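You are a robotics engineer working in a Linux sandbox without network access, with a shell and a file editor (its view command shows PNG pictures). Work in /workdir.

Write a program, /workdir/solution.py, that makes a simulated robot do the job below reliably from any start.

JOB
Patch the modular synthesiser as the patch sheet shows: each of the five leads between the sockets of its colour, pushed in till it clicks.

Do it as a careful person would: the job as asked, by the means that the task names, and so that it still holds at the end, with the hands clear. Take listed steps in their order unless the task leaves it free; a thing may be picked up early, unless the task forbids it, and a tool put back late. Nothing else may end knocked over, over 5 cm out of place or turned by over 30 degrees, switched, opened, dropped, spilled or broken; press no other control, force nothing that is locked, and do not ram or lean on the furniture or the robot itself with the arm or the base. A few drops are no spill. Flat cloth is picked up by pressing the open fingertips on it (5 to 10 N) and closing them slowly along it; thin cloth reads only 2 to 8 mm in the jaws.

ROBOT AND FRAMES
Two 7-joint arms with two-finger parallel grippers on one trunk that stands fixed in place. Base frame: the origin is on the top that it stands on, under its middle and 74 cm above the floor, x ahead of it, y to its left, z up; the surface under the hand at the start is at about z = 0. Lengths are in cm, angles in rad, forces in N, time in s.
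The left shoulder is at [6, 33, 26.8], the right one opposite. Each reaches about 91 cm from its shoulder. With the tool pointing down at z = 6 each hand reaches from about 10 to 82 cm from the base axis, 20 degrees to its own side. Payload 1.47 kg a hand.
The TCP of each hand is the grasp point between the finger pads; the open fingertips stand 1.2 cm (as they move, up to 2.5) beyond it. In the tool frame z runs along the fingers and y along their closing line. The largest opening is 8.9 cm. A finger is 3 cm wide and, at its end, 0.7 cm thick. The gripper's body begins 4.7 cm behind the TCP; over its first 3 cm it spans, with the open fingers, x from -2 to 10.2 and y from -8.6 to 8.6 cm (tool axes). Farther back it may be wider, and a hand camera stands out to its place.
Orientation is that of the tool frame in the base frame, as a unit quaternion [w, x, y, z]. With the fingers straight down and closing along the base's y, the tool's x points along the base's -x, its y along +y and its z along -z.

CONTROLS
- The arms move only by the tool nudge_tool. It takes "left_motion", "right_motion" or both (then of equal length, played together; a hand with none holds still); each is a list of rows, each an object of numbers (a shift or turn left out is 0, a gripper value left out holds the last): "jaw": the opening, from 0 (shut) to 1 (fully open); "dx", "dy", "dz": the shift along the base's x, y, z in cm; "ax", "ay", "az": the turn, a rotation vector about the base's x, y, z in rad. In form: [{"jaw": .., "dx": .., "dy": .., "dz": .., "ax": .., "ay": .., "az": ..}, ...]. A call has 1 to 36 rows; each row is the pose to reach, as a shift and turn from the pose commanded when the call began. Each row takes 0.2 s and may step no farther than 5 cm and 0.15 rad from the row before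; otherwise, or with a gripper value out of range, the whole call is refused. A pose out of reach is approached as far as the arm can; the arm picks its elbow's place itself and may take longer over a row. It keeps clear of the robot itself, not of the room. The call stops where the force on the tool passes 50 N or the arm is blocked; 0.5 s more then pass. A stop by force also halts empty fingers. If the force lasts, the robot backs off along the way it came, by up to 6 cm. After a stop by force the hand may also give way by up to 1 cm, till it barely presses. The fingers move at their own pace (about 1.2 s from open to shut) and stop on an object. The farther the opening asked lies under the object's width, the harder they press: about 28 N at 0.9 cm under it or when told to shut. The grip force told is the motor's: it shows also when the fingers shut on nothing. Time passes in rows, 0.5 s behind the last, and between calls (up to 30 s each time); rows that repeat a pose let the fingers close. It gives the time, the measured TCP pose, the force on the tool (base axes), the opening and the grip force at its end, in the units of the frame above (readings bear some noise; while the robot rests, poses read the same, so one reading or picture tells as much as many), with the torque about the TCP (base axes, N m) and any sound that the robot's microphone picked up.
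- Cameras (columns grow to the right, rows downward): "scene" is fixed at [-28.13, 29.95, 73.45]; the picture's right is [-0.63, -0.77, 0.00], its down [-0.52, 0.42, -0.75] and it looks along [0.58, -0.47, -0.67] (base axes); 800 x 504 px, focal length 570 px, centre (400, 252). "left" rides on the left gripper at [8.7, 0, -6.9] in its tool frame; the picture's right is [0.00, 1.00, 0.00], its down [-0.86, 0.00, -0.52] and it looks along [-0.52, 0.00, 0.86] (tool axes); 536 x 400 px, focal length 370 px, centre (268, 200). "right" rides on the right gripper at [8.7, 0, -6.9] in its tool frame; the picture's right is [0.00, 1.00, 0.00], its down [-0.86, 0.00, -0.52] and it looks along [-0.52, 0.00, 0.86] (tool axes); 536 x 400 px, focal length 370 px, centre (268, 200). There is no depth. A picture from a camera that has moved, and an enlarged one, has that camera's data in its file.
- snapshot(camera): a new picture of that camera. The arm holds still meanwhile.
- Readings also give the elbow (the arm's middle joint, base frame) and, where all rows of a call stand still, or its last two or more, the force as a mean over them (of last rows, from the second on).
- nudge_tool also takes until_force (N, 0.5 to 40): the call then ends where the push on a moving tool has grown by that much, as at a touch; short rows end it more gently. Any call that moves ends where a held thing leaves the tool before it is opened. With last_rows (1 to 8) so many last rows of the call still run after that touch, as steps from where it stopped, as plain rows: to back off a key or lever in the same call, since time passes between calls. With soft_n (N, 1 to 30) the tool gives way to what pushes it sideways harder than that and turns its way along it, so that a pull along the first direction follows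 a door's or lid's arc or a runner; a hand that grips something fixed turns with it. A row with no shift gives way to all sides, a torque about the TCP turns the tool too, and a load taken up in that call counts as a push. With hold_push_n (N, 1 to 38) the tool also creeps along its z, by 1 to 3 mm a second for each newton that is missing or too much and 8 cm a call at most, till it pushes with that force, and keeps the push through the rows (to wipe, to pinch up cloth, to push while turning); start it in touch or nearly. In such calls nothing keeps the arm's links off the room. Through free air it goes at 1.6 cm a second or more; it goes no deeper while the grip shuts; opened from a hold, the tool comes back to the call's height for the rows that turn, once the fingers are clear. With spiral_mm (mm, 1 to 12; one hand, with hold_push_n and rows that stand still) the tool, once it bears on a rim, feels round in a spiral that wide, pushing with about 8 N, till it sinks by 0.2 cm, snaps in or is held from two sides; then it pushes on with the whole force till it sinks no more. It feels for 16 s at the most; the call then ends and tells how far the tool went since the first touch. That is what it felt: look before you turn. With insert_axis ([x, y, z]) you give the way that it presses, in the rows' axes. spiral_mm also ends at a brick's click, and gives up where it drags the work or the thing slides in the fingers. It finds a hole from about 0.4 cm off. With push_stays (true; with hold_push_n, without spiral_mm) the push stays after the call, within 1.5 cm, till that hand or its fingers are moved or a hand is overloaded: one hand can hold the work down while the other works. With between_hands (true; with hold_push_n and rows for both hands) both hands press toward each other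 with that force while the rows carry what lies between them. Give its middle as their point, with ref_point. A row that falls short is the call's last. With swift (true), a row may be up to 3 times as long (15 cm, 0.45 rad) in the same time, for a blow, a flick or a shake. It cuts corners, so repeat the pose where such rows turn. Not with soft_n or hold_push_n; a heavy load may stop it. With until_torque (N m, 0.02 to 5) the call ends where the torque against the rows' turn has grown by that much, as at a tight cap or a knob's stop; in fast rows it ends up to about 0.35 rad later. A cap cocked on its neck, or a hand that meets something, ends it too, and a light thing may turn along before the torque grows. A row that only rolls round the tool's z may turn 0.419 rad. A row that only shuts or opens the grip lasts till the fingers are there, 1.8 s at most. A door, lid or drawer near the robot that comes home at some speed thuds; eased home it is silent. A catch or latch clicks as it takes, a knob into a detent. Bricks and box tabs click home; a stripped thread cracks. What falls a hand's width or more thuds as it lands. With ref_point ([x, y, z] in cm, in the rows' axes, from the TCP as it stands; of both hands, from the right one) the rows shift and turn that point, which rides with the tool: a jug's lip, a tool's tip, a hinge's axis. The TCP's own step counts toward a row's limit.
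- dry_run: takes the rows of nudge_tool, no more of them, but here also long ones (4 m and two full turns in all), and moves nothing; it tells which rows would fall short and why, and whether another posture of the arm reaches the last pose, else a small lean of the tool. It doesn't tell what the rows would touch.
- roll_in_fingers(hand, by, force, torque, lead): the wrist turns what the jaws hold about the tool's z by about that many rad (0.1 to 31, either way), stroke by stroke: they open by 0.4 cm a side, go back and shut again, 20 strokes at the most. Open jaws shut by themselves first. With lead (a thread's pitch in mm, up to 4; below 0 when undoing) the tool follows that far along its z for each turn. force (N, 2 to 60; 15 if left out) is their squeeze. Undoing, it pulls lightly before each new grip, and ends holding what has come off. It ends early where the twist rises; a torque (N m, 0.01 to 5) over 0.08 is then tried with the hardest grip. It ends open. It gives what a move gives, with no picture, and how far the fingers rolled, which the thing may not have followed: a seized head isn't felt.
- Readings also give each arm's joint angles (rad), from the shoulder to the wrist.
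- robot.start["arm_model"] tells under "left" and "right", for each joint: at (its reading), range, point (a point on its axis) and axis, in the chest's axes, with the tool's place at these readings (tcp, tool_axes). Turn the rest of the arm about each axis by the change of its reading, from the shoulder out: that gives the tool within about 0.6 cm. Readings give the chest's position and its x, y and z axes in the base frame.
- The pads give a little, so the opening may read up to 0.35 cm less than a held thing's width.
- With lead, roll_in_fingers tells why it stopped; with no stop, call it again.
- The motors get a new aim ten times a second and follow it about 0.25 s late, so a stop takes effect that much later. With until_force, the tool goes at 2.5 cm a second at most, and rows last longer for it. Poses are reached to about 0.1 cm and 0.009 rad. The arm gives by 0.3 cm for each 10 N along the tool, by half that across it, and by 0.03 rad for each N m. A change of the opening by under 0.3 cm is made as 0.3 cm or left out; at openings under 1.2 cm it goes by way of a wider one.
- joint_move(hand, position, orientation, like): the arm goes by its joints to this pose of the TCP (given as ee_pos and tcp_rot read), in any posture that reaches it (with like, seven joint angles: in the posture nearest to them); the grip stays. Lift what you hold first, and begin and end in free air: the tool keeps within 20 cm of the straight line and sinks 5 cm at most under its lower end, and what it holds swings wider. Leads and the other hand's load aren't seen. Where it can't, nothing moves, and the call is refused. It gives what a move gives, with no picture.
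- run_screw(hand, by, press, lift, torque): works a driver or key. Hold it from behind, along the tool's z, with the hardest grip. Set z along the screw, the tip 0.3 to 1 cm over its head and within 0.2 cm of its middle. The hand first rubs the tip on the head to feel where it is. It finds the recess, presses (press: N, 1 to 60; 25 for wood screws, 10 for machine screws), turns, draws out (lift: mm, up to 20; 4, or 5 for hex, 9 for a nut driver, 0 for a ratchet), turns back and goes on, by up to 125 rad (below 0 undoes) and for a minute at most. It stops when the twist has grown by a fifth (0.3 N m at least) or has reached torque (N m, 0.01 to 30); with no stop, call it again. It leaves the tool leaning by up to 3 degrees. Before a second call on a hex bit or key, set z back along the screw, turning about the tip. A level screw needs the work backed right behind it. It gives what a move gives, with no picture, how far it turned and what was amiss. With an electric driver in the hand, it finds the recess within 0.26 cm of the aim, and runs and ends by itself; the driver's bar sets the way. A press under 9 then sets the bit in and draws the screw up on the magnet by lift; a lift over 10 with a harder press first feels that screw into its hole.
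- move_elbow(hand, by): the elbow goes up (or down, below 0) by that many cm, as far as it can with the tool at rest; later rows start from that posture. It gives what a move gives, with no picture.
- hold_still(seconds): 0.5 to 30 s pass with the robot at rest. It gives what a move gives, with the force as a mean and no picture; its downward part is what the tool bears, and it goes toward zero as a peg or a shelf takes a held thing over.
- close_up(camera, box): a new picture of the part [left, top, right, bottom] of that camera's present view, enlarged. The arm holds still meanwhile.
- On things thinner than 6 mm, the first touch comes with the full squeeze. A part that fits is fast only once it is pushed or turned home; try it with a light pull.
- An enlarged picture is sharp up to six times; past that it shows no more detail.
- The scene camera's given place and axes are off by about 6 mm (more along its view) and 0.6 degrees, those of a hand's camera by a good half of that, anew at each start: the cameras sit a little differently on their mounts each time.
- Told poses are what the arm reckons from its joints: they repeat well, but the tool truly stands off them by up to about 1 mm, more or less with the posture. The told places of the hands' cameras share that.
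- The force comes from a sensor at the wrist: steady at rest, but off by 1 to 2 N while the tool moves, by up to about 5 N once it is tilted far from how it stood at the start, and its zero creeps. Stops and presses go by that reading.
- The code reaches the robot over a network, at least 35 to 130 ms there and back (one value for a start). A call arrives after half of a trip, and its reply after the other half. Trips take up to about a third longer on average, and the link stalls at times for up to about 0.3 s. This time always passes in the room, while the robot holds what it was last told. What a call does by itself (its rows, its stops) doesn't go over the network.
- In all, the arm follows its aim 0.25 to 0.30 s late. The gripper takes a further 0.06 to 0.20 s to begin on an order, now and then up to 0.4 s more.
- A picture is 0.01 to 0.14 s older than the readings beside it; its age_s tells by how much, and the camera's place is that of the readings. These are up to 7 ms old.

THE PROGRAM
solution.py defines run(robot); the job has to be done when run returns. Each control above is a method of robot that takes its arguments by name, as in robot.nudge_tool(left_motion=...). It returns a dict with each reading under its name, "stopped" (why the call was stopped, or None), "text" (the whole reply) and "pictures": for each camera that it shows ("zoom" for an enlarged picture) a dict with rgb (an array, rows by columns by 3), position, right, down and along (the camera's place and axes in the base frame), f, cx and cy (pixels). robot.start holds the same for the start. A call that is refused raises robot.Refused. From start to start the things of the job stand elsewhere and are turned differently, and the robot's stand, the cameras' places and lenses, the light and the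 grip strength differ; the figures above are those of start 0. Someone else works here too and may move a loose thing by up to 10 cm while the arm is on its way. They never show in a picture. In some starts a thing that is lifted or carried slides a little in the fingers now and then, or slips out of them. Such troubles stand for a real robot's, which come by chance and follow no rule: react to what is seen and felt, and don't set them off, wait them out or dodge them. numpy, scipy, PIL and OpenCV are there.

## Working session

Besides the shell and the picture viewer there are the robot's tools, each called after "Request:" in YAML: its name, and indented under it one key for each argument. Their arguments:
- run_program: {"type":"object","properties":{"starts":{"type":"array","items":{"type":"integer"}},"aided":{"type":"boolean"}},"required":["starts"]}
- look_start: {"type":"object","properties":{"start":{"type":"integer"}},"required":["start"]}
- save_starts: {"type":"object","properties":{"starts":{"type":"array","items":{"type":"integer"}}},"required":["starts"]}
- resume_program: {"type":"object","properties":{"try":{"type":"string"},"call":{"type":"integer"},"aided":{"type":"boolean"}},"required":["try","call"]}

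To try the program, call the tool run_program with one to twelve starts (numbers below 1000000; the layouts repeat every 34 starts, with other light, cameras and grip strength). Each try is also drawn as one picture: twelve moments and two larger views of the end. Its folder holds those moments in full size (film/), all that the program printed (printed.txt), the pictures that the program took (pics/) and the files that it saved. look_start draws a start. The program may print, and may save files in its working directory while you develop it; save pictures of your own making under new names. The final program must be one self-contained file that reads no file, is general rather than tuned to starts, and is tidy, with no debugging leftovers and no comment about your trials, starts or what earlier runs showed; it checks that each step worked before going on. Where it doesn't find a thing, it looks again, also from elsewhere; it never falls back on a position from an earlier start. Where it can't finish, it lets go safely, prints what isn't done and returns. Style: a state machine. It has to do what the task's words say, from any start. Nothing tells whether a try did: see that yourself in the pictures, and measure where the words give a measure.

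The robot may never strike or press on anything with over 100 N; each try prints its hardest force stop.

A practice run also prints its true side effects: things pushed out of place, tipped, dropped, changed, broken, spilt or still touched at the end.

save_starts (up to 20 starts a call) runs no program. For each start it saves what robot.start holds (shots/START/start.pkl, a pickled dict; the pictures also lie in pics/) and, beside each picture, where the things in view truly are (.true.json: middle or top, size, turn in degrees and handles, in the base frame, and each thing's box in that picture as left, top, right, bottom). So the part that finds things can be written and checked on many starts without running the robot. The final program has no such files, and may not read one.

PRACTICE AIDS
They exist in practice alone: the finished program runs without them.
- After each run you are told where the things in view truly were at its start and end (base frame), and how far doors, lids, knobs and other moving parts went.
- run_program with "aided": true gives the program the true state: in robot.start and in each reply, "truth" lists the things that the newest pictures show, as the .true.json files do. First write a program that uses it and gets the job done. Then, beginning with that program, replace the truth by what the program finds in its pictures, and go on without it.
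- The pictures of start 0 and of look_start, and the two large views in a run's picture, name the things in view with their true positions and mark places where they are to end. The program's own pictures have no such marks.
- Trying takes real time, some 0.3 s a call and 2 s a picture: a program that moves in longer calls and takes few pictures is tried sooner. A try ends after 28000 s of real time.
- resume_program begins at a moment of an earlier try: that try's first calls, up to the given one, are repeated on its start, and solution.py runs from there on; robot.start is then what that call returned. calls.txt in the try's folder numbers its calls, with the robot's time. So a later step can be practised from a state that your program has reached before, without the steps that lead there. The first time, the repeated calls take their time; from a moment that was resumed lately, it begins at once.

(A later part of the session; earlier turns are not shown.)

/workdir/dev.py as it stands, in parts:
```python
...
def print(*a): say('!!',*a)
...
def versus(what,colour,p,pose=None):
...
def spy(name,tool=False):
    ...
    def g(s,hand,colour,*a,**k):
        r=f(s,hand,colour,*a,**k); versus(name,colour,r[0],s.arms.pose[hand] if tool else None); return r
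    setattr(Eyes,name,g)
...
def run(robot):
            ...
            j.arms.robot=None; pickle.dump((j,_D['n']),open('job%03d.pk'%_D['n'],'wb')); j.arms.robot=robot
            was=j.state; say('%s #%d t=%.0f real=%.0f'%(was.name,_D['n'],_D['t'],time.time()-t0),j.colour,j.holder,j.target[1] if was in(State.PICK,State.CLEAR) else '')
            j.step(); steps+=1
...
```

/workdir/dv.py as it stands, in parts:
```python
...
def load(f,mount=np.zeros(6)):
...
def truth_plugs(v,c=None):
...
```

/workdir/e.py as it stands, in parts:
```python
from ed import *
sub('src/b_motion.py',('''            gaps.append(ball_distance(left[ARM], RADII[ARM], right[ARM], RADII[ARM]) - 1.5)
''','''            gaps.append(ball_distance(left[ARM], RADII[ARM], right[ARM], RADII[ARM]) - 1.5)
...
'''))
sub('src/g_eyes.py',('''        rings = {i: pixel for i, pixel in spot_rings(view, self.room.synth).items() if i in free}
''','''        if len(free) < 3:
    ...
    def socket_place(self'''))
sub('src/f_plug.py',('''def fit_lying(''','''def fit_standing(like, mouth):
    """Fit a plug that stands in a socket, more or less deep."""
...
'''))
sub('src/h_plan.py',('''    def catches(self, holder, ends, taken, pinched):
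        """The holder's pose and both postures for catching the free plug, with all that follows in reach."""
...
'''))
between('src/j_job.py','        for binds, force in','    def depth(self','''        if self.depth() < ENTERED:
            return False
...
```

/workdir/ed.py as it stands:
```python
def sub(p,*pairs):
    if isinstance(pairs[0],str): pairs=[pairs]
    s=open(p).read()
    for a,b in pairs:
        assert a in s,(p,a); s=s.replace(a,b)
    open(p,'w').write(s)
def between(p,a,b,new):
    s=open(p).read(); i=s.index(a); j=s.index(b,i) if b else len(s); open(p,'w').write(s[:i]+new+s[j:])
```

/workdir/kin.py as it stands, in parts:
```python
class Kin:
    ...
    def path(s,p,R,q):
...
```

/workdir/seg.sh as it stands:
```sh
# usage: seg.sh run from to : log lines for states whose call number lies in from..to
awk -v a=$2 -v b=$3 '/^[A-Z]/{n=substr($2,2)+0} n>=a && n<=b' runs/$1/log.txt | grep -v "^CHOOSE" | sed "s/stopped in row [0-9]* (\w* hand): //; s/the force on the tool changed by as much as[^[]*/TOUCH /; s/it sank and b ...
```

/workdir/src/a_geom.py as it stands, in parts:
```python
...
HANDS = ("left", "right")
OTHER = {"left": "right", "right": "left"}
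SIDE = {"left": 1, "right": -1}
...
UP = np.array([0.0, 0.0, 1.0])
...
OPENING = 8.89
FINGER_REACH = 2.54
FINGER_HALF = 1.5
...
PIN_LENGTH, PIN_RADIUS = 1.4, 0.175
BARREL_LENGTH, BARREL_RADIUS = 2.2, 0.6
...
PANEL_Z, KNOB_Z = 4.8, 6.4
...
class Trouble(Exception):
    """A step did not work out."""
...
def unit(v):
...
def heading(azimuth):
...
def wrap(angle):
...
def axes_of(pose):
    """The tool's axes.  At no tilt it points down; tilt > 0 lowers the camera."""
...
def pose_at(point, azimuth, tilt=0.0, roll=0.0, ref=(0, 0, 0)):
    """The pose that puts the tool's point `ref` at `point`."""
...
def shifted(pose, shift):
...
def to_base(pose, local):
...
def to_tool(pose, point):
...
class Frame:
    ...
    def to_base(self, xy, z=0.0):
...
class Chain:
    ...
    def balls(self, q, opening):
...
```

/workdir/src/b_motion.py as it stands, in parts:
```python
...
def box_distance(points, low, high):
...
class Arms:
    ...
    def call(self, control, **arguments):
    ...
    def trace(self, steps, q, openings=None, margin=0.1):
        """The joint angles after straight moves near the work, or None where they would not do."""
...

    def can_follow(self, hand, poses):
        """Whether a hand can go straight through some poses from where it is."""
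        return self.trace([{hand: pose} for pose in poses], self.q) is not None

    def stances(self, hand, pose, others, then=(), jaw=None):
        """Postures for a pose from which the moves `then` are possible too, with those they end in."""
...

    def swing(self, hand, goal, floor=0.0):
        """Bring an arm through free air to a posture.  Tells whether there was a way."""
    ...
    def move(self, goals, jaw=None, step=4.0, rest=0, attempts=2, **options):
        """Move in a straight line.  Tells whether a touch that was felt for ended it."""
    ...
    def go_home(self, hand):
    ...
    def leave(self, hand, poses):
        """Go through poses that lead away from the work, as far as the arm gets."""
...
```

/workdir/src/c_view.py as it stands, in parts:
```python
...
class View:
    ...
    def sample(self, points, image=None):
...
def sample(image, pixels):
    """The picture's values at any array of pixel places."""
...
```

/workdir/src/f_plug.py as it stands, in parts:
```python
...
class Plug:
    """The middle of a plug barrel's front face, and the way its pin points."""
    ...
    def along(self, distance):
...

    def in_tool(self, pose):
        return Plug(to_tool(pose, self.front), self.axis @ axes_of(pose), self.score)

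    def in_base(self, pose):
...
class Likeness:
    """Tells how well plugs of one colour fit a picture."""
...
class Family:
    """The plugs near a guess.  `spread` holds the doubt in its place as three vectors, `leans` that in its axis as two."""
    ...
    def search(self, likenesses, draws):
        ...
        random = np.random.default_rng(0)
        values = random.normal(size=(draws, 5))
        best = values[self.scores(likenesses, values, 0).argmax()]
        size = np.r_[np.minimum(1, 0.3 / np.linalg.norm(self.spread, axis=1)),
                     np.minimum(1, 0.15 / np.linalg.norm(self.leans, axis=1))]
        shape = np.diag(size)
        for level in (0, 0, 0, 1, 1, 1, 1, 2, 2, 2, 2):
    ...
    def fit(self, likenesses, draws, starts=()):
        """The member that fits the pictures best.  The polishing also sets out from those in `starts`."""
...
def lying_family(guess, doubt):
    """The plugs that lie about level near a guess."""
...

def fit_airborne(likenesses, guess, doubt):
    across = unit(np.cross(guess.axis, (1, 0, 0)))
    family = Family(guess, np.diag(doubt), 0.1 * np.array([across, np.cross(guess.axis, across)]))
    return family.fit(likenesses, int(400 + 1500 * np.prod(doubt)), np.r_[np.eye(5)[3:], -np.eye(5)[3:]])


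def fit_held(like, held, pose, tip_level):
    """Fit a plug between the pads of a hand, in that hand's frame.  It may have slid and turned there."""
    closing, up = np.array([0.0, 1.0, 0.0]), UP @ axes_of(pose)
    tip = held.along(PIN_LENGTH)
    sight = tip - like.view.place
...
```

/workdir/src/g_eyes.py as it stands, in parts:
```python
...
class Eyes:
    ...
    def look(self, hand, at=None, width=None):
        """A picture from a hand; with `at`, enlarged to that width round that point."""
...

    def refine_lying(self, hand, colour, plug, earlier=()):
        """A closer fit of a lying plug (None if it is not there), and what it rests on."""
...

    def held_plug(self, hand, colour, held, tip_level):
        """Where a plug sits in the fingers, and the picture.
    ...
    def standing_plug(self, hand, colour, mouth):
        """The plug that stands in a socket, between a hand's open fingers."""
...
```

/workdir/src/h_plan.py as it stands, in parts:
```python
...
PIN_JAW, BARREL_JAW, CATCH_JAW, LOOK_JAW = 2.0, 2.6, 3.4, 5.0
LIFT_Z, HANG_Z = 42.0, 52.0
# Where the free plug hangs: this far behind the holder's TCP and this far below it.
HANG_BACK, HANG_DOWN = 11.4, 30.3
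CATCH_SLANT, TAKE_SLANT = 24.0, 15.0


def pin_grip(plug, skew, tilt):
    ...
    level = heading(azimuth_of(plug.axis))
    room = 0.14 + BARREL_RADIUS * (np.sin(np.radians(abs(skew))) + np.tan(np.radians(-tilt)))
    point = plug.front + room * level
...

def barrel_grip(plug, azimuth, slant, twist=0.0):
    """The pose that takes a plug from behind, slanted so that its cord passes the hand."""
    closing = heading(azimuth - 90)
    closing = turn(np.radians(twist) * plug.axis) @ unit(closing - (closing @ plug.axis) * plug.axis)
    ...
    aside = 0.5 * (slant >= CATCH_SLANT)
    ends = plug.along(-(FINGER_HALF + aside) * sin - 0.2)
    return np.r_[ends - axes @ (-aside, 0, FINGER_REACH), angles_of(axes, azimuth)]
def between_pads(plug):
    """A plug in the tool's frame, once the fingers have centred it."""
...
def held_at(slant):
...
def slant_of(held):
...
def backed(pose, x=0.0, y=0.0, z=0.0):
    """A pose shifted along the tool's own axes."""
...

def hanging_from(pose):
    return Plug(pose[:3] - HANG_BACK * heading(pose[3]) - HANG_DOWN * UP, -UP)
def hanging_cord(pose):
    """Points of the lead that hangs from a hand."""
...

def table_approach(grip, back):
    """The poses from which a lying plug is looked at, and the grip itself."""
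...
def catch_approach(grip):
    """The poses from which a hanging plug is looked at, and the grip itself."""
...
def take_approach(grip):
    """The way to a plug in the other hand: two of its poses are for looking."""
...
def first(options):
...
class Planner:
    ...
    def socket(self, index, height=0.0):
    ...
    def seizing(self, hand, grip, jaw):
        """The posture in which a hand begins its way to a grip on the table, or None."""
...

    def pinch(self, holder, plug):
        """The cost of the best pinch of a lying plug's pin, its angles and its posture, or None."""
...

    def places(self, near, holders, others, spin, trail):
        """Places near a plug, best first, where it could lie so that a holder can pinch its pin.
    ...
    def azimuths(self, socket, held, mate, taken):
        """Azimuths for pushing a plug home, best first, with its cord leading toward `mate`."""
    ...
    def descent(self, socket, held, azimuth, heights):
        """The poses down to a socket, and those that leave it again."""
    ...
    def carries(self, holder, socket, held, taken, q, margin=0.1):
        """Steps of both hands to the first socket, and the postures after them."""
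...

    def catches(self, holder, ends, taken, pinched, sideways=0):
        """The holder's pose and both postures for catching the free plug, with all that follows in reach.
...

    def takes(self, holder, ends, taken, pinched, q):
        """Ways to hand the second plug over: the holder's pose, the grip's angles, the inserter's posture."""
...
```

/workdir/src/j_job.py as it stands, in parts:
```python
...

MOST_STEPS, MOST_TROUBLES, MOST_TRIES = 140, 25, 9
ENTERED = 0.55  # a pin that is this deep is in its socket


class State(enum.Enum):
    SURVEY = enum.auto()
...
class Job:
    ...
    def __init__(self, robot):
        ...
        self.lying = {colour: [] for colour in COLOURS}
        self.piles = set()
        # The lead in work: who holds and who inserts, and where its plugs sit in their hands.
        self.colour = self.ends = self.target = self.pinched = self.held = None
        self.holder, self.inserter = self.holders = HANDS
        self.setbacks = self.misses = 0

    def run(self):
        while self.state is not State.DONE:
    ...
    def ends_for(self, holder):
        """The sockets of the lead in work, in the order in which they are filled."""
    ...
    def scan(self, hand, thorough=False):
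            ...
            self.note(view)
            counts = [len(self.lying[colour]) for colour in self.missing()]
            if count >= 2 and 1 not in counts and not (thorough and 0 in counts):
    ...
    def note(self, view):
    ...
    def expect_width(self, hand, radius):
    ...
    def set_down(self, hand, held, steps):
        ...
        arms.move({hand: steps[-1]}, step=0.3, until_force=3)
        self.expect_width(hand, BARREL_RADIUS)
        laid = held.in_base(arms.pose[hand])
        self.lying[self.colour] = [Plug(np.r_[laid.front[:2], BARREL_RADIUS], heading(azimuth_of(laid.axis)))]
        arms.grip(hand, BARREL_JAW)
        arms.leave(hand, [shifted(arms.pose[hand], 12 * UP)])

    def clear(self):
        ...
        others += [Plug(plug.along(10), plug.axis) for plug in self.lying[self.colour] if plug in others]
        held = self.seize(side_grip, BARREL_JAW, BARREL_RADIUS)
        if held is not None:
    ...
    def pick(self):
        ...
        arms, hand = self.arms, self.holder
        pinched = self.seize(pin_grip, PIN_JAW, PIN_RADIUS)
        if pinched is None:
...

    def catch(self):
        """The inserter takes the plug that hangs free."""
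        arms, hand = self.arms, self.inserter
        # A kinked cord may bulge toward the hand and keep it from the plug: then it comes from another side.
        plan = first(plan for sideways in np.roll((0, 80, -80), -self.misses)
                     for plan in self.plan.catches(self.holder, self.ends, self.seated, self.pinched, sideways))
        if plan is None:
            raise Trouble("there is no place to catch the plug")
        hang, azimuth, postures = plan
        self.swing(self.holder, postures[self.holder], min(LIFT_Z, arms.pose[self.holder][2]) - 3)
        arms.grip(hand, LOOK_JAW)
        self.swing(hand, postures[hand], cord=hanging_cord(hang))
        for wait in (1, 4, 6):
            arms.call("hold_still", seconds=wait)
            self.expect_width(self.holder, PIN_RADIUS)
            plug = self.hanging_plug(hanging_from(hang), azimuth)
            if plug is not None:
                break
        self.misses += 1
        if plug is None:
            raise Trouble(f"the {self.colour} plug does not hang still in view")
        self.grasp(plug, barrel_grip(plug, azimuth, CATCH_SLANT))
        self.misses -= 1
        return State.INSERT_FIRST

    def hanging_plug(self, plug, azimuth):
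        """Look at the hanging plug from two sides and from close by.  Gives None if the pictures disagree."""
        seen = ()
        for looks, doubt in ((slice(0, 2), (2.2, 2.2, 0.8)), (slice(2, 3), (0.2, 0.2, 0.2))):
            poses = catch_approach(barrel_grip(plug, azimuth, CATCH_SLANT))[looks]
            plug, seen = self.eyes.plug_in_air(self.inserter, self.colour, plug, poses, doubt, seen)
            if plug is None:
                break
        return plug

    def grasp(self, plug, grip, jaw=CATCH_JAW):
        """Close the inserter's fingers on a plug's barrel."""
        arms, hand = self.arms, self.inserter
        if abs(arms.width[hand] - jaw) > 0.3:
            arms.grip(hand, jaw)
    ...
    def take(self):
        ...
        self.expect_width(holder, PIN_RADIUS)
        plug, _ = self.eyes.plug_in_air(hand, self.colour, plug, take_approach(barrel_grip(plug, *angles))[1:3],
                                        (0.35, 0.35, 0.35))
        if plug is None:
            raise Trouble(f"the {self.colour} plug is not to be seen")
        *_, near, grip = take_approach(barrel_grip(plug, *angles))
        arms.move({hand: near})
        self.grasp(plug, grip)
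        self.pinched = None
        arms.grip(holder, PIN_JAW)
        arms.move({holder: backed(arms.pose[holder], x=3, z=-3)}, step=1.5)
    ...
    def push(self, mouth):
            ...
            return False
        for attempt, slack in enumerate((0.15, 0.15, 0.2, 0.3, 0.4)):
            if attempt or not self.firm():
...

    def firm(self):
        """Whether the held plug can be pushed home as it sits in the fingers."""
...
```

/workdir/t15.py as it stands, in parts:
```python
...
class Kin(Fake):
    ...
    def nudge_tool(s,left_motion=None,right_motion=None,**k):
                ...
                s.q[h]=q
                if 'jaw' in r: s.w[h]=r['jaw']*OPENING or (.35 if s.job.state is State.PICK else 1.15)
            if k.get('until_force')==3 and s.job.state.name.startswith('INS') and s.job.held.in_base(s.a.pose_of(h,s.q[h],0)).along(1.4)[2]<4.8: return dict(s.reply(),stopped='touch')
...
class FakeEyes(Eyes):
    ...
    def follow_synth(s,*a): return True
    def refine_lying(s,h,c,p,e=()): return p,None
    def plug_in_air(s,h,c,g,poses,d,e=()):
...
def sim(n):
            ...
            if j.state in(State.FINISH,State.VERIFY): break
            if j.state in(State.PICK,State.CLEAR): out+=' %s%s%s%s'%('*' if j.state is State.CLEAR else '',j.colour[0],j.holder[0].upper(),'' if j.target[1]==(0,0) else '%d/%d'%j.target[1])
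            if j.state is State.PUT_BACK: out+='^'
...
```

```bash
cd /workdir; cat > p1.py <<'E'
from ed import *
F='src/f_plug.py'
sub(F,'''        values = random.normal(size=(draws, 5))
        best = values''','''        values = random.normal(size=(draws, 5))
        middles = self.guess.along(-BARREL_LENGTH / 2) + values[:, :3] @ self.spread
        inks = np.min([like.view.sample(middles, like.layers[0][..., 0]) for like in likenesses], 0)
        values = values[np.argsort(-inks)[:7000]]
        best = values''')
between(F,'def fit_airborne','def fit_held','''def fit_airborne(likenesses, guess, doubt):
    """Fit a plug in the air.  `doubt` is that in its place along the base's axes, and in its lean."""
    across = unit(np.cross(guess.axis, (1, 0, 0)))
    *spread, lean = doubt
    family = Family(guess, np.diag(spread), np.radians(lean) * np.array([across, np.cross(guess.axis, across)]))
    draws = int(400 + 40 * np.prod(spread) * lean ** 2)
    return family.fit(likenesses, draws, 6 / lean * np.r_[np.eye(5)[3:], -np.eye(5)[3:]])


''')
sub(F,'''    def in_tool(self, pose):
        return Plug(''','''    def balls(self):
        """The middles and radii of balls that cover it."""
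        places = np.arange(-4.4, PIN_LENGTH, 0.4)
        radii = np.select([places > -0.2, places > -BARREL_LENGTH], [PIN_RADIUS, BARREL_RADIUS], 0.3)
        return np.c_[self.along(places[:, None]), radii]

    def in_tool(self, pose):
        return Plug(''')
E
python p1.py; cat > t52.py <<'E'
from dv import *
import re
from multiprocessing import Pool
def one(a):
    f1,f2=a; vs=[load(f1),load(f2)]; v=vs[1]; h=v.d['hand']; P=v.d['pose'][OTHER[h]]; c=v.d['colour']
    T=min(truth_plugs(v),key=lambda t:t['centre'][2]); out='%-9s %s %s'%(f1[5:8]+'s'+f1.split('start')[1].split('/')[0],os.path.basename(f1)[:4],c[0])
    g0=Plug((-11.4,0,30.3),(0,0,1)).in_base(P)
    for g,d in ((g0,(2.2,2.2,.8,6)),(Plug(g0.front+2*UP,g0.axis),(3.2,3.2,2,10)),(Plug(g0.front+(4,-3,-3),unit((.25,.2,-1))),(3.2,3.2,2,10))):
        t=time.time(); L=[Likeness(x,c,g.front,.6 if c=='white' else 1) for x in vs]; p=fit_airborne(L,g,d)
        out+=' | %.2f e%.1f a%3.0f %.1fs'%(p.score,np.linalg.norm(p.along(-.9)-T['centre']),np.degrees(np.arccos(-p.axis[2]))-T['tilt'],time.time()-t)
    return out
A=[]
for D in sorted(glob.glob('runs/02[56]_start*')):
    fs=sorted(glob.glob(D+'/v*_catch_*')); n=[int(os.path.basename(f)[1:4]) for f in fs]
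    for i in range(len(fs)-1):
        if n[i+1]-n[i]==2 and (i==0 or n[i]-n[i-1]>8):
            if 'white' in fs[i] or D[5:] in('026_start10','026_start25','025_start5'): A.append((fs[i],fs[i+1]))
with Pool(6) as p:
    for o in p.imap(one,A): print(o)
E
OMP_NUM_THREADS=1 python t52.py | cut -c1-120; nproc
```

```text
025s1     v178 w | 0.42 e1.9 a -1 0.9s | 0.39 e2.1 a  2 0.7s | 0.38 e2.1 a  2 0.9s
025s10    v228 w | 0.66 e0.1 a  0 1.4s | 0.68 e0.1 a  0 1.7s | 0.12 e10.8 a 13 1.7s
025s16    v176 w | 0.62 e0.1 a  0 1.4s | 0.63 e0.1 a  0 1.6s | 0.42 e5.2 a 28 1.2s
025s19    v137 w | 0.58 e0.0 a  0 1.5s | 0.42 e2.6 a -1 1.7s | 0.39 e5.2 a 21 1.6s
025s21    v145 w | 0.59 e0.3 a  0 0.9s | 0.60 e0.3 a  0 0.7s | 0.57 e0.3 a  0 0.8s
025s22    v159 w | 0.67 e0.1 a -0 1.4s | 0.66 e0.1 a -0 1.7s | 0.64 e0.1 a -0 1.6s
025s5     v081 r | 0.52 e0.8 a  2 0.3s | 0.58 e0.6 a  3 0.7s | 0.48 e0.6 a  3 0.6s
025s5     v228 y | 0.96 e0.1 a  1 1.1s | 0.97 e0.1 a  1 1.7s | 0.95 e0.1 a  1 1.5s
025s5     v320 g | 0.94 e0.1 a -2 0.4s | 0.97 e0.1 a -1 0.7s | 0.91 e0.1 a -1 1.2s
025s5     v342 g | 0.98 e0.1 a -2 1.5s | 1.02 e0.1 a -2 1.4s | 0.93 e0.1 a -2 1.0s
025s5     v364 g | 0.99 e0.2 a -1 0.7s | 1.02 e0.2 a -1 0.8s | 0.95 e0.2 a -1 1.0s
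025s6     v206 w | 0.59 e0.1 a  1 1.4s | 0.49 e0.1 a  3 1.3s | 0.28 e6.7 a 30 1.4s
025s9     v155 w | 0.57 e0.1 a  1 1.2s | 0.59 e0.1 a  1 0.9s | 0.57 e0.1 a  2 1.2s
026s1     v171 w | 0.77 e0.1 a -0 1.1s | 0.78 e0.1 a -0 1.3s | 0.76 e0.1 a -0 1.4s
026s10    v083 r | 0.89 e0.1 a  0 1.0s | 0.91 e0.1 a  0 1.4s | 0.78 e0.1 a -0 1.0s
026s10    v163 w | 0.35 e1.0 a -2 0.9s | 0.37 e4.6 a  3 0.8s | 0.40 e7.0 a 10 1.4s
026s10    v250 y | 0.93 e0.1 a -1 1.3s | 0.99 e0.1 a -0 1.0s | 0.91 e0.1 a  0 0.6s
026s10    v274 y | 0.78 e0.2 a -1 0.7s | 0.84 e0.2 a -1 0.7s | 0.82 e0.2 a -1 1.1s
026s10    v299 y | 0.35 e8.6 a-16 0.7s | 0.49 e0.2 a -0 1.0s | 0.30 e8.6 a -7 0.9s
026s10    v329 y | 0.80 e0.2 a -2 1.4s | 0.91 e0.2 a -1 1.2s | 0.80 e0.2 a -1 1.1s
026s10    v353 y | 0.36 e3.4 a-11 1.4s | 0.58 e0.2 a  0 1.2s | 0.11 e13.1 a -1 1.1s
026s10    v384 y | 0.31 e8.9 a-22 1.1s | 0.24 e7.5 a-18 1.2s | 0.35 e19.9 a -4 1.1s
026s14    v180 w | 0.68 e0.1 a -0 1.4s | 0.68 e0.1 a -0 1.2s | 0.41 e6.2 a 12 1.1s
026s19    v153 w | 0.60 e0.1 a  0 0.7s | 0.62 e0.1 a  0 1.0s | 0.43 e2.8 a -0 1.2s
026s21    v149 w | 0.69 e0.1 a -1 0.8s | 0.70 e0.1 a -1 1.1s | 0.68 e0.1 a -1 1.0s
026s25    v079 r | 0.88 e0.1 a  0 1.0s | 0.90 e0.1 a  0 1.4s | 0.81 e0.1 a -0 1.3s
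026s25    v159 w | 0.70 e0.1 a  0 1.0s | 0.70 e0.1 a  0 0.8s | 0.68 e0.1 a -0 0.6s
026s25    v242 y | 0.94 e0.1 a -1 1.0s | 0.94 e0.1 a -1 1.4s | 0.91 e0.1 a -1 1.3s
026s25    v369 g | 0.25 e8.4 a-24 1.0s | 0.78 e0.1 a -4 1.5s | 0.23 e5.7 a -8 1.3s
026s25    v398 g | 0.28 e9.6 a-11 0.9s | 0.54 e10.9 a  5 0.7s | 0.30 e9.7 a  3 1.3s
026s25    v429 g | 0.23 e1.4 a-19 1.1s | 0.70 e0.1 a -1 1.0s | 0.39 e1.9 a -0 0.7s
026s25    v458 g | 0.24 e3.7 a-13 0.7s | 0.87 e0.2 a -2 0.9s | 0.30 e3.7 a -6 0.6s
026s25    v487 g | 0.31 e5.7 a-19 0.8s | 0.34 e5.7 a-16 0.7s | 0.34 e7.4 a-18 0.4s
026s4     v175 w | 0.68 e0.1 a -1 0.8s | 0.68 e0.1 a -1 0.5s | 0.66 e0.1 a -1 0.3s
026s8     v166 w | 0.75 e0.1 a  0 0.7s | 0.77 e0.1 a  0 0.7s | 0.35 e7.4 a 31 0.3s
2
```

```bash
cd /workdir; python sc.py 025s1:v178 025s1:v180 026s10:v163 026s10:v165 025s19:v137 025s19:v139 025s5:v81 025s6:v206 025s6:v208
```

```text
(no output)
```

View /workdir/tmp/a.png

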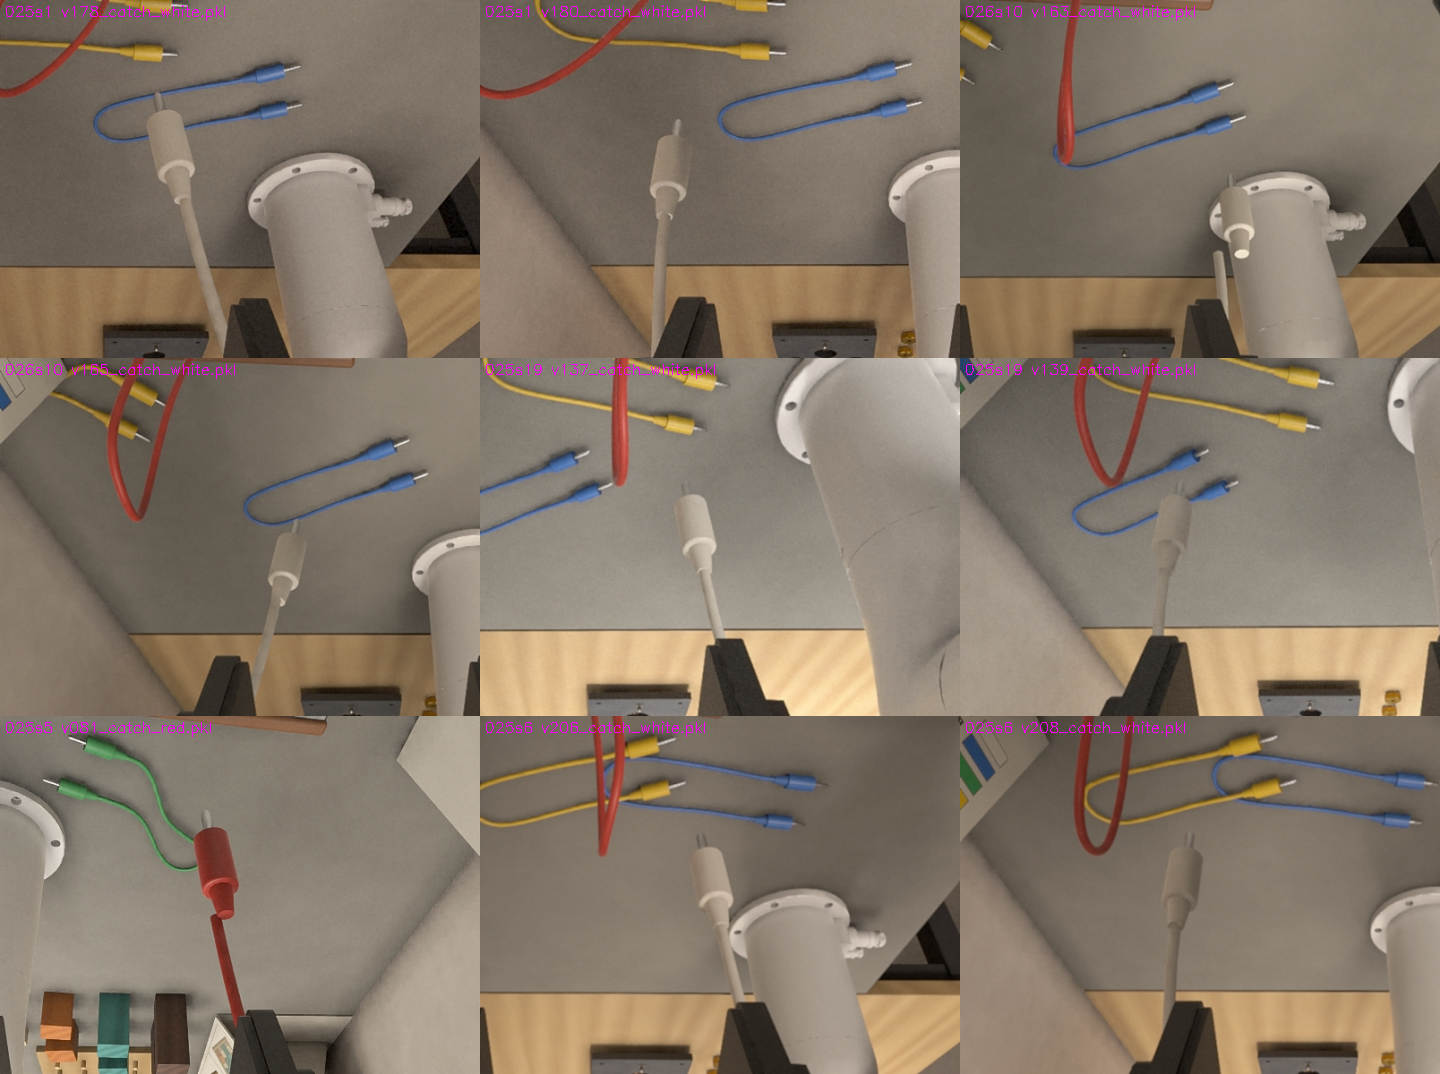

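```bash
cd /workdir; cat > p2.py <<'E'
from ed import *
H='src/h_plan.py'; J='src/j_job.py'; G='src/g_eyes.py'
sub(H,('''LIFT_Z, HANG_Z = 42.0, 52.0
# Where the free plug hangs: this far behind the holder's TCP and this far below it.
HANG_BACK, HANG_DOWN = 11.4, 30.3
CATCH_SLANT, TAKE_SLANT = 24.0, 15.0
''','''FINGER_THICKNESS = 0.75
LIFT_Z, CATCH_Z = 42.0, 21.7
CATCH_SLANT, TAKE_SLANT = 24.0, 15.0
# A lead without kinks in the holder's frame: the plug in its fingers, and the one that hangs free.
PINCHED = Plug((-FINGER_HALF - 0.2, 0, FINGER_REACH - 0.5), (1, 0, 0))
HANGING = Plug((-11.4, 0, 30.3), (0, 0, 1))
'''),
('room = 0.14 + BARREL','room = 0.2 + BARREL'),
('''def barrel_grip(plug, azimuth, slant, twist=0.0):
    """The pose that takes a plug from behind, slanted so that its cord passes the hand."""
''','''# The parts by which a lying plug is taken: their grips, their radii and the openings for them.
PARTS_TO_TAKE = {"pin": (pin_grip, PIN_RADIUS, PIN_JAW), "barrel": (side_grip, BARREL_RADIUS, BARREL_JAW)}


def table_grip(plug, part, angles, others):
    """The pose that takes a lying plug, set aside to miss other plugs, and how far the fingers still overlap them."""
    grip_of, radius, jaw = PARTS_TO_TAKE[part]
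    grip = grip_of(plug, *angles)
    balls = np.concatenate([other.balls() for other in others] + [[(0, 0, 99, 0)]])
    corner = np.array([FINGER_HALF, jaw / 2 + FINGER_THICKNESS, FINGER_REACH + 1])
    options = []
    for aside in np.linspace(-1, 1, 9) * (jaw / 2 - radius - 0.2):
        pose = backed(grip, y=aside)
        gap = (box_distance(to_tool(pose, balls[:, :3]), -corner, corner) - balls[:, 3]).min()
        options.append((min(gap, 0.3) - abs(aside) / 20, pose, max(0, -gap)))
    return max(options, key=lambda option: option[0])[1:]


def barrel_grip(plug, azimuth, slant, twist=0.0, spare=0.2):
    """The pose that takes a plug from behind, slanted so that its cord passes the hand.

    It leaves `spare` of the barrel's front free.
    """
'''),
('(FINGER_HALF + aside) * sin - 0.2)','(FINGER_HALF + aside) * sin - spare)'))
between(H,'def hanging_from','def table_approach','''def hanging_cord(hanging, pose):
    """Points of the lead that hangs from a hand."""
    arch = np.array([(-5, 0, 2.5), (-8, 0, 4), (-10.5, 0, 7), (-12, 0, 10)])
    return to_base(pose, np.r_[arch, np.linspace(arch[-1], hanging.along(PIN_LENGTH), 8)])


def passes_cord(grip):
    """Whether a hand that catches a plug leans away far enough from the cord above it."""
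    return axes_of(grip)[2, 2] > -np.cos(np.radians(19))


''')
between(H,'    def pinch(','    def places(','''    def seizures(self, plugs, holders, others, failed):
        """Ways to take one of a lead's plugs from the table, best first.

        Each is the hand, whether it can lift the lead at once, the plug, its part, the angles and the posture.
        """
        grips = [("pin", (skew, tilt)) for skew in (0, 9, -9, 16, -16) for tilt in (0, -8)] \\
            + [("pin", (skew, tilt)) for skew in (0, 9, -9) for tilt in (-25, -38)] \\
            + [("barrel", (skew, tilt)) for skew in (0, 12, -12, 180, 192, 168) for tilt in (0, -25, -38, -52, 25, 37)]
        options = []
        for hand, plug, (part, (skew, tilt)) in itertools.product(HANDS, plugs, grips):
            if part == "pin" and plug.neighbours:
                continue
            grip, overlap = table_grip(plug, part, (skew, tilt), [other for other in others if other is not plug])
            direct = hand in holders and part == "pin" and tilt >= -8
            cost = abs(skew) / 10 - tilt / 6 if direct \\
                else 4 + (part == "pin") + abs(wrap(2 * skew)) / 25 + abs(tilt) / 30 + (skew > 90) / 2
            cost += abs(plug.front[1] - 33 * SIDE[hand]) / 40 + 15 * overlap
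            cost += 2.5 * sum(np.linalg.norm(plug.front - place) < 1 for which, place in failed if which == part)
            options.append((cost, grip, hand, direct, plug, part, (skew, tilt)))
        for _, grip, hand, direct, plug, part, angles in sorted(options, key=lambda option: option[0]):
            posture = self.seizing(hand, grip, PARTS_TO_TAKE[part][2])
            if posture is not None:
                yield hand, direct, plug, part, angles, posture

''')
between(H,'    def catches(','    def takes(','''    def catches(self, holder, ends, taken, pinched, hanging, missed=()):
        """The holder's pose, the inserter's azimuth and both postures for catching the free plug.

        All that follows has to be in reach.  `missed` holds the bearings from the holder that have failed.
        """
        arms, inserter, side = self.arms, OTHER[holder], SIDE[holder]
        best = np.clip(self.room.synth.origin[1] + 12 * side, -14, 22)
        escorts = (np.r_[self.socket(ends[0], 25) + 11.5 * heading(toward), toward, 25, 0]
                   for toward in side * np.array([90, 70, 50]))
        posture = first(q for escort in escorts for q, _ in arms.stances(holder, escort, {}))
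        if posture is None or not first(self.takes(holder, ends, taken, pinched, {holder: posture})):
            return
        options = []
        for aside, ahead, turned, bearing in itertools.product((0, -6, 6, -12, 12, -20, 20), (0, 4), (0, -25, 25, -45, 45),
                                                               (0, 25, -25, 55, -55, 80, -80, 105, -105)):
            hang = pose_at((22 + ahead, best + side * aside, CATCH_Z), side * (90 + turned), ref=hanging.front)
            azimuth = hang[3] + 180 + side * bearing
            grip = barrel_grip(hanging.in_base(hang), azimuth, CATCH_SLANT)
            cost = abs(aside) / 6 + ahead / 2 + (abs(turned) + abs(turned + bearing) + abs(bearing) / 2) / 50
            cost += 6 * sum(abs(wrap(azimuth - hang[3] - other)) < 45 for other in missed)
            if passes_cord(grip) and (missed or hanging is not HANGING or cost < 4 and abs(bearing) < 30):
                options.append((cost, hang, azimuth, grip))
        for _, hang, azimuth, grip in sorted(options, key=lambda option: option[0]):
            look, *then = catch_approach(grip)
            holding = first(arms.stances(holder, hang, arms.home))
            catching = holding and first(arms.stances(inserter, look, {holder: holding[0]}, then, CATCH_JAW))
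            if catching:
                q = {holder: holding[0], inserter: catching[1]}
                carry = first(self.carries(holder, ends[0], held_at(CATCH_SLANT), taken, q, 0.25))
                if carry and first(self.takes(holder, ends, taken, pinched, carry[1])):
                    yield hang, azimuth, {holder: holding[0], inserter: catching[0]}

    def holders(self, ends_for, taken):
        """The hands that could hold a lead while the other one plugs it in."""
        return [hand for hand in HANDS if first(self.catches(hand, ends_for(hand), taken, PINCHED, HANGING))]

''')
between(G,'    def refine_lying','    def held_plug','''    def refine_lying(self, hand, colour, plug):
        """A closer fit of a lying plug, or None if it is not there."""
        for _ in range(2):
            like = Likeness(self.look(hand, plug.along(-0.5), 12), colour, plug.front)
            guess, plug = plug, lying_family(plug, 0.4).fit([like], 600, np.outer((0.5, 1.0, 1.5), (1, 0, 0, 0, 0)))
            if plug.score < 0.55:
                return None
            if np.linalg.norm(plug.front - guess.front) < 0.8:
                break
        return plug

    def plug_in_air(self, hand, colour, guess, poses, doubt, earlier=()):
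        """Fit a plug to pictures from some poses.  Gives it (None if it is not seen) and their likenesses."""
        likenesses = list(earlier)
        for pose in poses:
            self.arms.move({hand: pose}, rest=1)
            view = self.look(hand, guess.along(-1.2), 11 + 1.5 * doubt[0] ** 2)
            likenesses.append(Likeness(view, colour, guess.front, 0.6 if colour == "white" else 1.0))
        plug = fit_airborne(likenesses, guess, doubt)
        return plug if plug.score > (0.45 if colour == "white" else 0.6) else None, likenesses

''')
sub(J,('''        self.piles = set()
''','''        self.piles, self.failed = set(), []
'''),
('''        self.colour = self.ends = self.target = self.pinched = self.held = None
''','''        self.colour = self.ends = self.target = self.pinched = self.hanging = self.held = None
'''),
('self.setbacks = self.misses = 0\n\n    def run','self.setbacks, self.missed = 0, []\n\n    def run'),
('MOST_TRIES = 140, 25, 9','MOST_TRIES = 160, 25, 12'),
('''            counts = [len''','''            counts = [len'''))
between(J,'        self.setbacks = self.misses = 0\n        plugs','    def swing(','''        self.setbacks, self.missed, self.hanging = 0, [], HANGING
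        self.holders = self.plan.holders(self.ends_for, self.seated)
        for plug in self.lying[self.colour]:
            plug.neighbours &= set(todo)
        way = first(self.plan.seizures(self.lying[self.colour], self.holders, self.others(), self.failed))
        if way is None:
            self.lying[self.colour] = []
            raise Trouble(f"the {self.colour} lead is out of reach")
        self.holder, direct, *self.target = way
        self.inserter, self.ends = OTHER[self.holder], self.ends_for(self.holder)
        return State.PICK if direct else State.CLEAR

    # Taking a lead from the table.

    def seize(self):
        """Close the holder's fingers on the chosen plug.  Gives it in their frame, or None if it lies otherwise."""
        arms, hand, (expected, part, angles, posture) = self.arms, self.holder, self.target
        _, radius, jaw = PARTS_TO_TAKE[part]
        arms.go_home(self.inserter)
        arms.grip(hand, LOOK_JAW)
        self.swing(hand, posture)
        self.lying[self.colour].remove(expected)
        plug = self.eyes.refine_lying(hand, self.colour, expected)
        if plug is None:
            arms.grip(hand, OPENING)
            self.note(self.eyes.look(hand))
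            return None
        grip = table_grip(plug, part, angles, self.others())[0]
        _, near, _ = table_approach(grip, 0)
        if not arms.can_follow(hand, [near, grip], jaw):
            self.lying[self.colour].append(plug)
            self.failed.append((part, plug.front))
            return None
        self.lying[self.colour] = []
        self.failed.append((part, plug.front))
        arms.move({hand: near}, jaw, rest=3)
        if arms.move({hand: shifted(grip, 1.2 * UP)}, step=1.0, until_force=4):
            raise Trouble("something is in the way of the plug")
        if arms.move({hand: grip}, step=0.15, until_force=3):
            arms.move({hand: shifted(arms.pose[hand], 0.1 * UP)})
        arms.grip(hand, 0)
        self.expect_width(hand, radius)
        return between_pads(plug.in_tool(arms.pose[hand]))

''')
sub(J,('''        self.expect_width(hand, BARREL_RADIUS)
        laid = held''','''        laid = held'''),
('arms.grip(hand, BARREL_JAW)\n        arms.leave(hand, [shifted(arms.pose[hand], 12 * UP)])','arms.grip(hand, arms.width[hand] + 1.2)\n        arms.leave(hand, [shifted(arms.pose[hand], 12 * UP)])'),
('self.seize(side_grip, BARREL_JAW, BARREL_RADIUS)','self.seize()'),('self.seize(pin_grip, PIN_JAW, PIN_RADIUS)','self.seize()'))
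between(J,'    def catch(self)','    def grasp(','''    def catch(self):
        """The inserter takes the plug that hangs free."""
        arms, holder, hand = self.arms, self.holder, self.inserter
        plan = first(self.plan.catches(holder, self.ends, self.seated, self.pinched, self.hanging, self.missed))
        if plan is None:
            raise Trouble("there is no place to catch the plug")
        hang, azimuth, postures = plan
        self.swing(holder, postures[holder], min(LIFT_Z, arms.pose[holder][2], hang[2]) - 3)
        arms.grip(hand, LOOK_JAW)
        self.swing(hand, postures[hand], cord=hanging_cord(self.hanging, hang))
        self.missed.append(azimuth - hang[3])
        plug, seen = self.hanging_plug(azimuth)
        self.hanging = plug.in_tool(arms.pose[holder])
        *_, near, grip = catch_approach(barrel_grip(plug, azimuth, CATCH_SLANT))
        if not passes_cord(grip) or not arms.can_follow(hand, [near, grip], CATCH_JAW):
            self.missed.pop()
            raise Trouble(f"the {self.colour} plug hangs awry")
        plug, _ = self.eyes.plug_in_air(hand, self.colour, plug, [near], (0.2, 0.2, 0.2, 6), seen)
        if plug is None:
            raise Trouble(f"the {self.colour} plug does not hang still")
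        self.grasp(plug, barrel_grip(plug, azimuth, CATCH_SLANT))
        self.missed.pop()
        return State.INSERT_FIRST

    def hanging_plug(self, azimuth):
        """Find the hanging plug from two sides.  It may still swing, and a kinked cord holds it higher and aside."""
        expected = self.hanging.in_base(self.arms.pose[self.holder])
        for wait, rise, doubt in ((1, 0, (2.2, 2.2, 0.8, 6)), (3, 1, (3.2, 3.2, 1.5, 9)), (5, 3, (3.2, 3.2, 2, 10))):
            self.arms.call("hold_still", seconds=wait)
            self.expect_width(self.holder, PIN_RADIUS)
            guess = Plug(expected.front + rise * UP, expected.axis)
            poses = catch_approach(barrel_grip(guess, azimuth, CATCH_SLANT))[:2]
            if self.arms.can_follow(self.inserter, poses):
                plug, seen = self.eyes.plug_in_air(self.inserter, self.colour, guess, poses, doubt)
                if plug is not None:
                    return plug, seen
        raise Trouble(f"the {self.colour} plug does not hang in view")

''')
sub(J,'''        plug, _ = self.eyes.plug_in_air(hand, self.colour, plug, take_approach(barrel_grip(plug, *angles))[1:3],
                                        (0.35, 0.35, 0.35))
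        if plug is None:
            raise Trouble(f"the {self.colour} plug is not to be seen")
        *_, near, grip = take_approach(barrel_grip(plug, *angles))
''','''        plug, _ = self.eyes.plug_in_air(hand, self.colour, plug, take_approach(barrel_grip(plug, *angles))[1:3],
                                        (0.4, 0.4, 0.4, 9))
        if plug is None:
            raise Trouble(f"the {self.colour} plug is not to be seen")
        self.pinched = plug.in_tool(arms.pose[holder])
        *_, near, grip = take_approach(barrel_grip(plug, *angles))
        if not arms.can_follow(hand, [near, grip], CATCH_JAW):
            raise Trouble(f"the {self.colour} plug has turned in the fingers")
''')
between(J,'        for attempt, slack in enumerate','    def firm(','''        for attempt, (slack, force) in enumerate(PUSHES):
            if attempt or not self.firm():
                arms.grip(hand, BARREL_JAW)
                standing = self.eyes.standing_plug(hand, self.colour, mouth)
                if "snap" in arms.sounds and standing.front[2] < PANEL_Z + slack:
                    return True
                spare = 0.5 if attempt else 0.3
                self.grasp(standing, barrel_grip(standing, above[3], TAKE_SLANT, spare=spare), BARREL_JAW)
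            if attempt and force:
                self.rock(mouth, (-1) ** attempt)
            if force:
                arms.move({hand: shifted(arms.pose[hand], -2 * UP)}, step=0.1, attempts=0, until_force=force)
        return False

    def rock(self, mouth, sign):
        """Rock the held plug in its socket, so that it does not bind on one side."""
        arms, hand = self.arms, self.inserter
        azimuth, tilt, roll = arms.pose[hand][3:]
        pivot = to_tool(arms.pose[hand], mouth - 0.5 * UP)
        for lean in (3.5, -3.5, 0):
            arms.move({hand: pose_at(mouth - 0.5 * UP, azimuth, tilt + sign * lean, roll, pivot)}, rest=1, attempts=0)

''')
sub(J,'''ENTERED = 0.55  # a pin that is this deep is in its socket
''','''ENTERED = 0.55  # a pin that is this deep is in its socket
# The pushes on a plug: how far it may stand out to need none, and their force.
PUSHES = ((0.15, 28), (0.15, 30), (0.15, 32), (0.2, 34), (0.3, 36), (0.4, 0))
''')
sub('src/b_motion.py','''    def can_follow(self, hand, poses):''','''    def can_follow(self, hand, poses, jaw=None):''')
sub('src/b_motion.py','''for pose in poses], self.q) is not None''','''for pose in poses], self.q, {hand: jaw or self.width[hand]}) is not None''')
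sub('t15.py',('def refine_lying(s,h,c,p,e=()): return p,None','def refine_lying(s,h,c,p): return p'),
("(.35 if s.job.state is State.PICK else 1.15)","(.35 if s.job.state in(State.PICK,State.CLEAR) and s.job.target[1]=='pin' else 1.15)"),
("'' if j.target[1]==(0,0) else '%d/%d'%j.target[1])","('p' if j.state is State.CLEAR and j.target[1]=='pin' else '')+('' if j.target[2]==(0,0) else '%d/%d'%j.target[2]))"))
sub('dev.py',("j.target[1] if was","j.target[1:3] if was"),("r=f(s,hand,colour,*a,**k); versus(name,colour,r[0],","r=f(s,hand,colour,*a,**k); versus(name,colour,r[0] if isinstance(r,tuple) else r,"))
E
python p2.py; cat all15.sh; time bash all15.sh
```

```text
export OMP_NUM_THREADS=1 OPENBLAS_NUM_THREADS=1; python t15.py "range(0,34,2)" > tmp/o0 & python t15.py "range(1,34,2)" > tmp/o1; wait; sort -n tmp/o0 tmp/o1
 0  rR wL yR9/0 *gR0/-25 gR bL | 602s 309c gap -2.4 cpu 11
 1  *rR0/-25 rR wL yL gR *bL0/-25 bL | 612s 315c gap -0.9 cpu 8
 2  rR *wL0/-25 wL *yL0/-25 yR gR0/-8 *bL0/-25 bL | 668s 344c gap -0.9 cpu 11
 3  *rR0/-25^ rR yL0/-8 *gR0/-25 gR *bL bR | 560s 286c gap -0.9 cpu 32
 4  rR *wL0/-25 wL *yL0/-38 yL *gR0/-25 gR *bL0/-25 bL | 667s 346c gap -0.9 cpu 14
 5  *rR0/-25 rR *wL0/-25 wL yL *gR0/-38 gR bL | 637s 327c gap -0.9 cpu 9
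 6  rR wL yL *gR0/-25 gR bR | 600s 311c gap -0.9 cpu 9
 7  rR *wL0/-25 wL yL *gR^ gL bL | 665s 339c gap -0.9 cpu 14
 8  *rR180/25 rR wL yL *gR0/-25 gR bL0/-8 | 623s 325c gap -0.9 cpu 11
 9  rR wL yL *bL0/-25 bL | 488s 249c gap -0.9 cpu 7
10  *rR180/25 rR wL yR *gR0/-25 gR bR | 623s 324c gap -0.9 cpu 10
11  rR wL yL *gR0/-38 gR *bL0/-25 bL | 620s 320c gap -0.9 cpu 8
12  rR wL yL *gR0/-38 gR *bL0/-25 bL | 625s 324c gap -0.9 cpu 15
13  *rR0/-25 rR *wL0/-25 wL yR *gR0/-25 gR *bL0/25 bL | 669s 348c gap -0.9 cpu 18
14  *rR rR *wL0/-25 wL gR bL | 504s 257c gap -0.9 cpu 12
15  *rR0/-25 rR *wL0/-25 wL yL *gR0/-25 gR *bL0/-25 bL9/0 bL9/0 | 664s 341c gap -0.9 cpu 11
16  rR16/-8 *wL0/-25 wL *yL0/-38 yL gR *bL0/-25 bL | 637s 332c gap -0.9 cpu 12
17  rR *wL0/-25 wL yL *gR0/-25 gR *bL0/-25 bL | 644s 327c gap -0.9 cpu 13
18  rR0/-8 wL yL gR0/-8 *bL0/-38 bL | 594s 305c gap -0.9 cpu 8
19  rR wL *yL0/-25^ yR *gR0/37 gR *bL bR | 692s 348c gap -0.9 cpu 34
20  wL yL gR *bL bL | 501s 257c gap -1.5 cpu 7
21  rR wL yL gR *bL0/-38 bL | 594s 304c gap -0.9 cpu 8
22  rR *wL0/-38 wL yL *gR0/-25 gR bR | 628s 321c gap -0.9 cpu 10
23  *rR0/-38 rR wL yL *gR0/-38 gR *bL0/-25 bL | 640s 328c gap -0.9 cpu 10
24  rR *wL0/-38 wL *yR yR *gR0/25^ gL bL | 667s 346c gap -2.2 cpu 17
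25  *rR0/-25 rR wL yL *gR0/-38^ gR bL9/-8 | 628s 319c gap -0.9 cpu 13
26  rR *wL0/-38 wL yL *gR0/-25 gR bL | 606s 316c gap -0.9 cpu 13
27  rR wL yL *gR0/-38 gR *bL0/-25 bL | 617s 320c gap -0.9 cpu 10
28  rR *wL0/-25 wL yL *gR0/-25 gR bL | 620s 316c gap -0.9 cpu 13
29  *rR0/-25 rR *wL0/-38 wL *yL0/-25 yL gR0/-8 bL0/-8 | 633s 328c gap -0.9 cpu 11
30  *rR0/-25 rR wL yL gR *bL180/37 bL | 624s 321c gap -0.9 cpu 8
31  *rR0/-25 rR wL0/-8 yL gR *bL0/-38 bL | 608s 313c gap -0.9 cpu 11
32  *rR0/-38 rR wL0/-8 yL gR *bL0/37 bL | 612s 316c gap -0.9 cpu 12
33  rR wL0/-8 yL bL | 471s 241c gap -0.9 cpu 8
real	3m45.161s
user	6m58.308s
sys	0m0.140s
```

```bash
cd /workdir; cat t42.py | head -50; bash seg.sh 026_start8 165 255 140 | head -40; cat > t53.py <<'E'
from t42 import *
j=job('runs/026_start8/job210.pk'); a=j.arms; print(j.room.synth.origin,j.room.synth.yaw,j.ends,j.seated,j.inserter,a.pose,a.q,j.held.front,j.held.axis,slant_of(j.held))
h=j.inserter
for az in j.plan.azimuths(j.ends[1], j.held, j.plan.socket(j.ends[0]), {*j.seated}):
    poses=j.plan.descent(j.ends[1], j.held, az, (13, 7, 0))
    print(round(az),[ (r is not None) for r in (a.trace([{h:p} for p in poses[:k]],a.q,{h:BARREL_JAW},.1) for k in (1,2,3,4,5))])
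E
python t53.py 2>&1 | tail -30 | cut -c1-200
```

```text
import t15
from t15 import *
def detail(A,h,q,working=True):
    b=A.chain[h].balls(q[h],A.width[h]); o=A.chain[OTHER[h]].balls(q[OTHER[h]],A.width[OTHER[h]])
    p,r=b[MOVING],RADII[MOVING]; sd=A.room.sheet_distance(p)-r
    return {k:round(float(v),2) for k,v in dict(sheet=sd.min(),ball=sd.argmin()+10,room=A.room.clearance(b,working),own=ball_distance(b[FOREHAND],RADII[FOREHAND],b[TRUNK],RADII[TRUNK])-1.2,other=ball_distance(b[FOREHAND],RADII[FOREHAND],o[TRUNK],RADII[TRUNK])-5.6,slack=A.chain[h].slack(q[h])).items()}
def why(A,h,poses):
    q=dict(A.q)
    for g in poses:
        s=A.pose_of(h,q[h],g[3]); n=row_count(s,g,4,10)
        for i in range(1,n+1):
            q[h]=A.chain[h].solve(s+(g-s)*i/n,q[h])
            if q[h] is None: return 'noik'
            if A.chain[h].slack(q[h])<.03 or A.gap(q,True,None,[h])<.1: return (s+(g-s)*i/n).round(0),detail(A,h,q)
_c=Planner.clearing
def cl(s,hand,held,holders,others):
    try: return _c(s,hand,held,holders,others)
    except Trouble:
        A=s.arms; here=A.pose[hand]; p=held.in_base(here); print(hand,holders,here,p.front,p.axis,s.room.sheet.origin)
        n=0
        for spin,laid in s.places(p,holders,others):
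            down = pose_at(laid.front, here[3] + spin, *here[4:], ref=held.front)
            st=[shifted(here,3*UP),shifted(down,3*UP),down,shifted(down,12*UP)]
            n+=1
            if n%8==1: print('  ',spin,laid.front,*why(A,hand,st))
        print('  n',n); raise
Planner.clearing=cl
if __name__=='__main__':
    for n in eval(sys.argv[1]): sim(n)
INSERT_FIRST #174 t=324 white left 
   #179 TOUCH 'right', [13.95, -14.09, 9.53], [-0.5, -0.8, 1.9], 1.24)] d-0.19
   #181 held_plug 0.66 [-0.17 -0.    3.72] [0.41 0.   0.91] err [-0.03 -0.03  0.02] tilt 0/1
   #183 TOUCH 'right', [15.54, -14.28, 8.64], [-0.6, -0.5, 1.9], 1.24)] d0.89
   #185 standing 0.69 [ 14.16 -13.3    5.38] [-0. -0. -1.] err [-0.04  0.1   0.08] tilt 0/0
   #188 TOUCH ['heard: snap'] [('right', [14.71, -13.69, 7.67], [-1.2, -1.5, 1.7], 1.24)] d1.51
   #190 standing 0.73 [ 14.16 -13.3    4.8 ] [-0. -0. -1.] err [-0.04  0.1   0.  ] tilt 0/1
TAKE #194 t=358 white left 
   #201 plug_in_air 0.70 [14.18 -3.42 23.71] [ 0.01  0.86 -0.51] err [-0.03 -0.09 -0.03] tilt 59/60
INSERT_SECOND #210 t=384 white left 
!! INSERT_SECOND: there is no way to the socket
RECOVER #211 t=384 white left 
INSERT_SECOND #214 t=387 white left 
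!! INSERT_SECOND: there is no way to the socket
RECOVER #215 t=387 white left 
INSERT_SECOND #218 t=390 white left 
!! INSERT_SECOND: there is no way to the socket
RECOVER #219 t=390 white left 
INSERT_SECOND #222 t=393 white left 
!! INSERT_SECOND: there is no way to the socket
RECOVER #223 t=393 white left 
   #225 the held thing left the tool; the commanded  ['heard: thud'] [('right', [14.13, -5.67, 41.95], [-0.3, -1.6, 0.3], 0.0)] 
!! RECOVER: the held thing left the tool; the commanded pose is now the measured one
RECOVER #226 t=396 white left 
UNPLUG #237 t=414 white left 
   #249  ['heard: pop'] [('right', [15.4, -14.34, 10.38], [-0.6, -0.5, 0.5], 1.21)] 
PUT_BACK #250 t=435 white left 
!! PUT_BACK: there is no place to lay the lead down
Traceback (most recent call last):
  File "/workdir/t53.py", line 2, in <module>
    j=job('runs/026_start8/job210.pk'); a=j.arms; print(j.room.synth.origin,j.room.synth.yaw,j.ends,j.seated,j.inserter,a.pose,a.q,j.held.front,j.held.axis,slant_of(j.held))
      ^^^
NameError: name 'job' is not defined. Did you mean: 'Job'?
```

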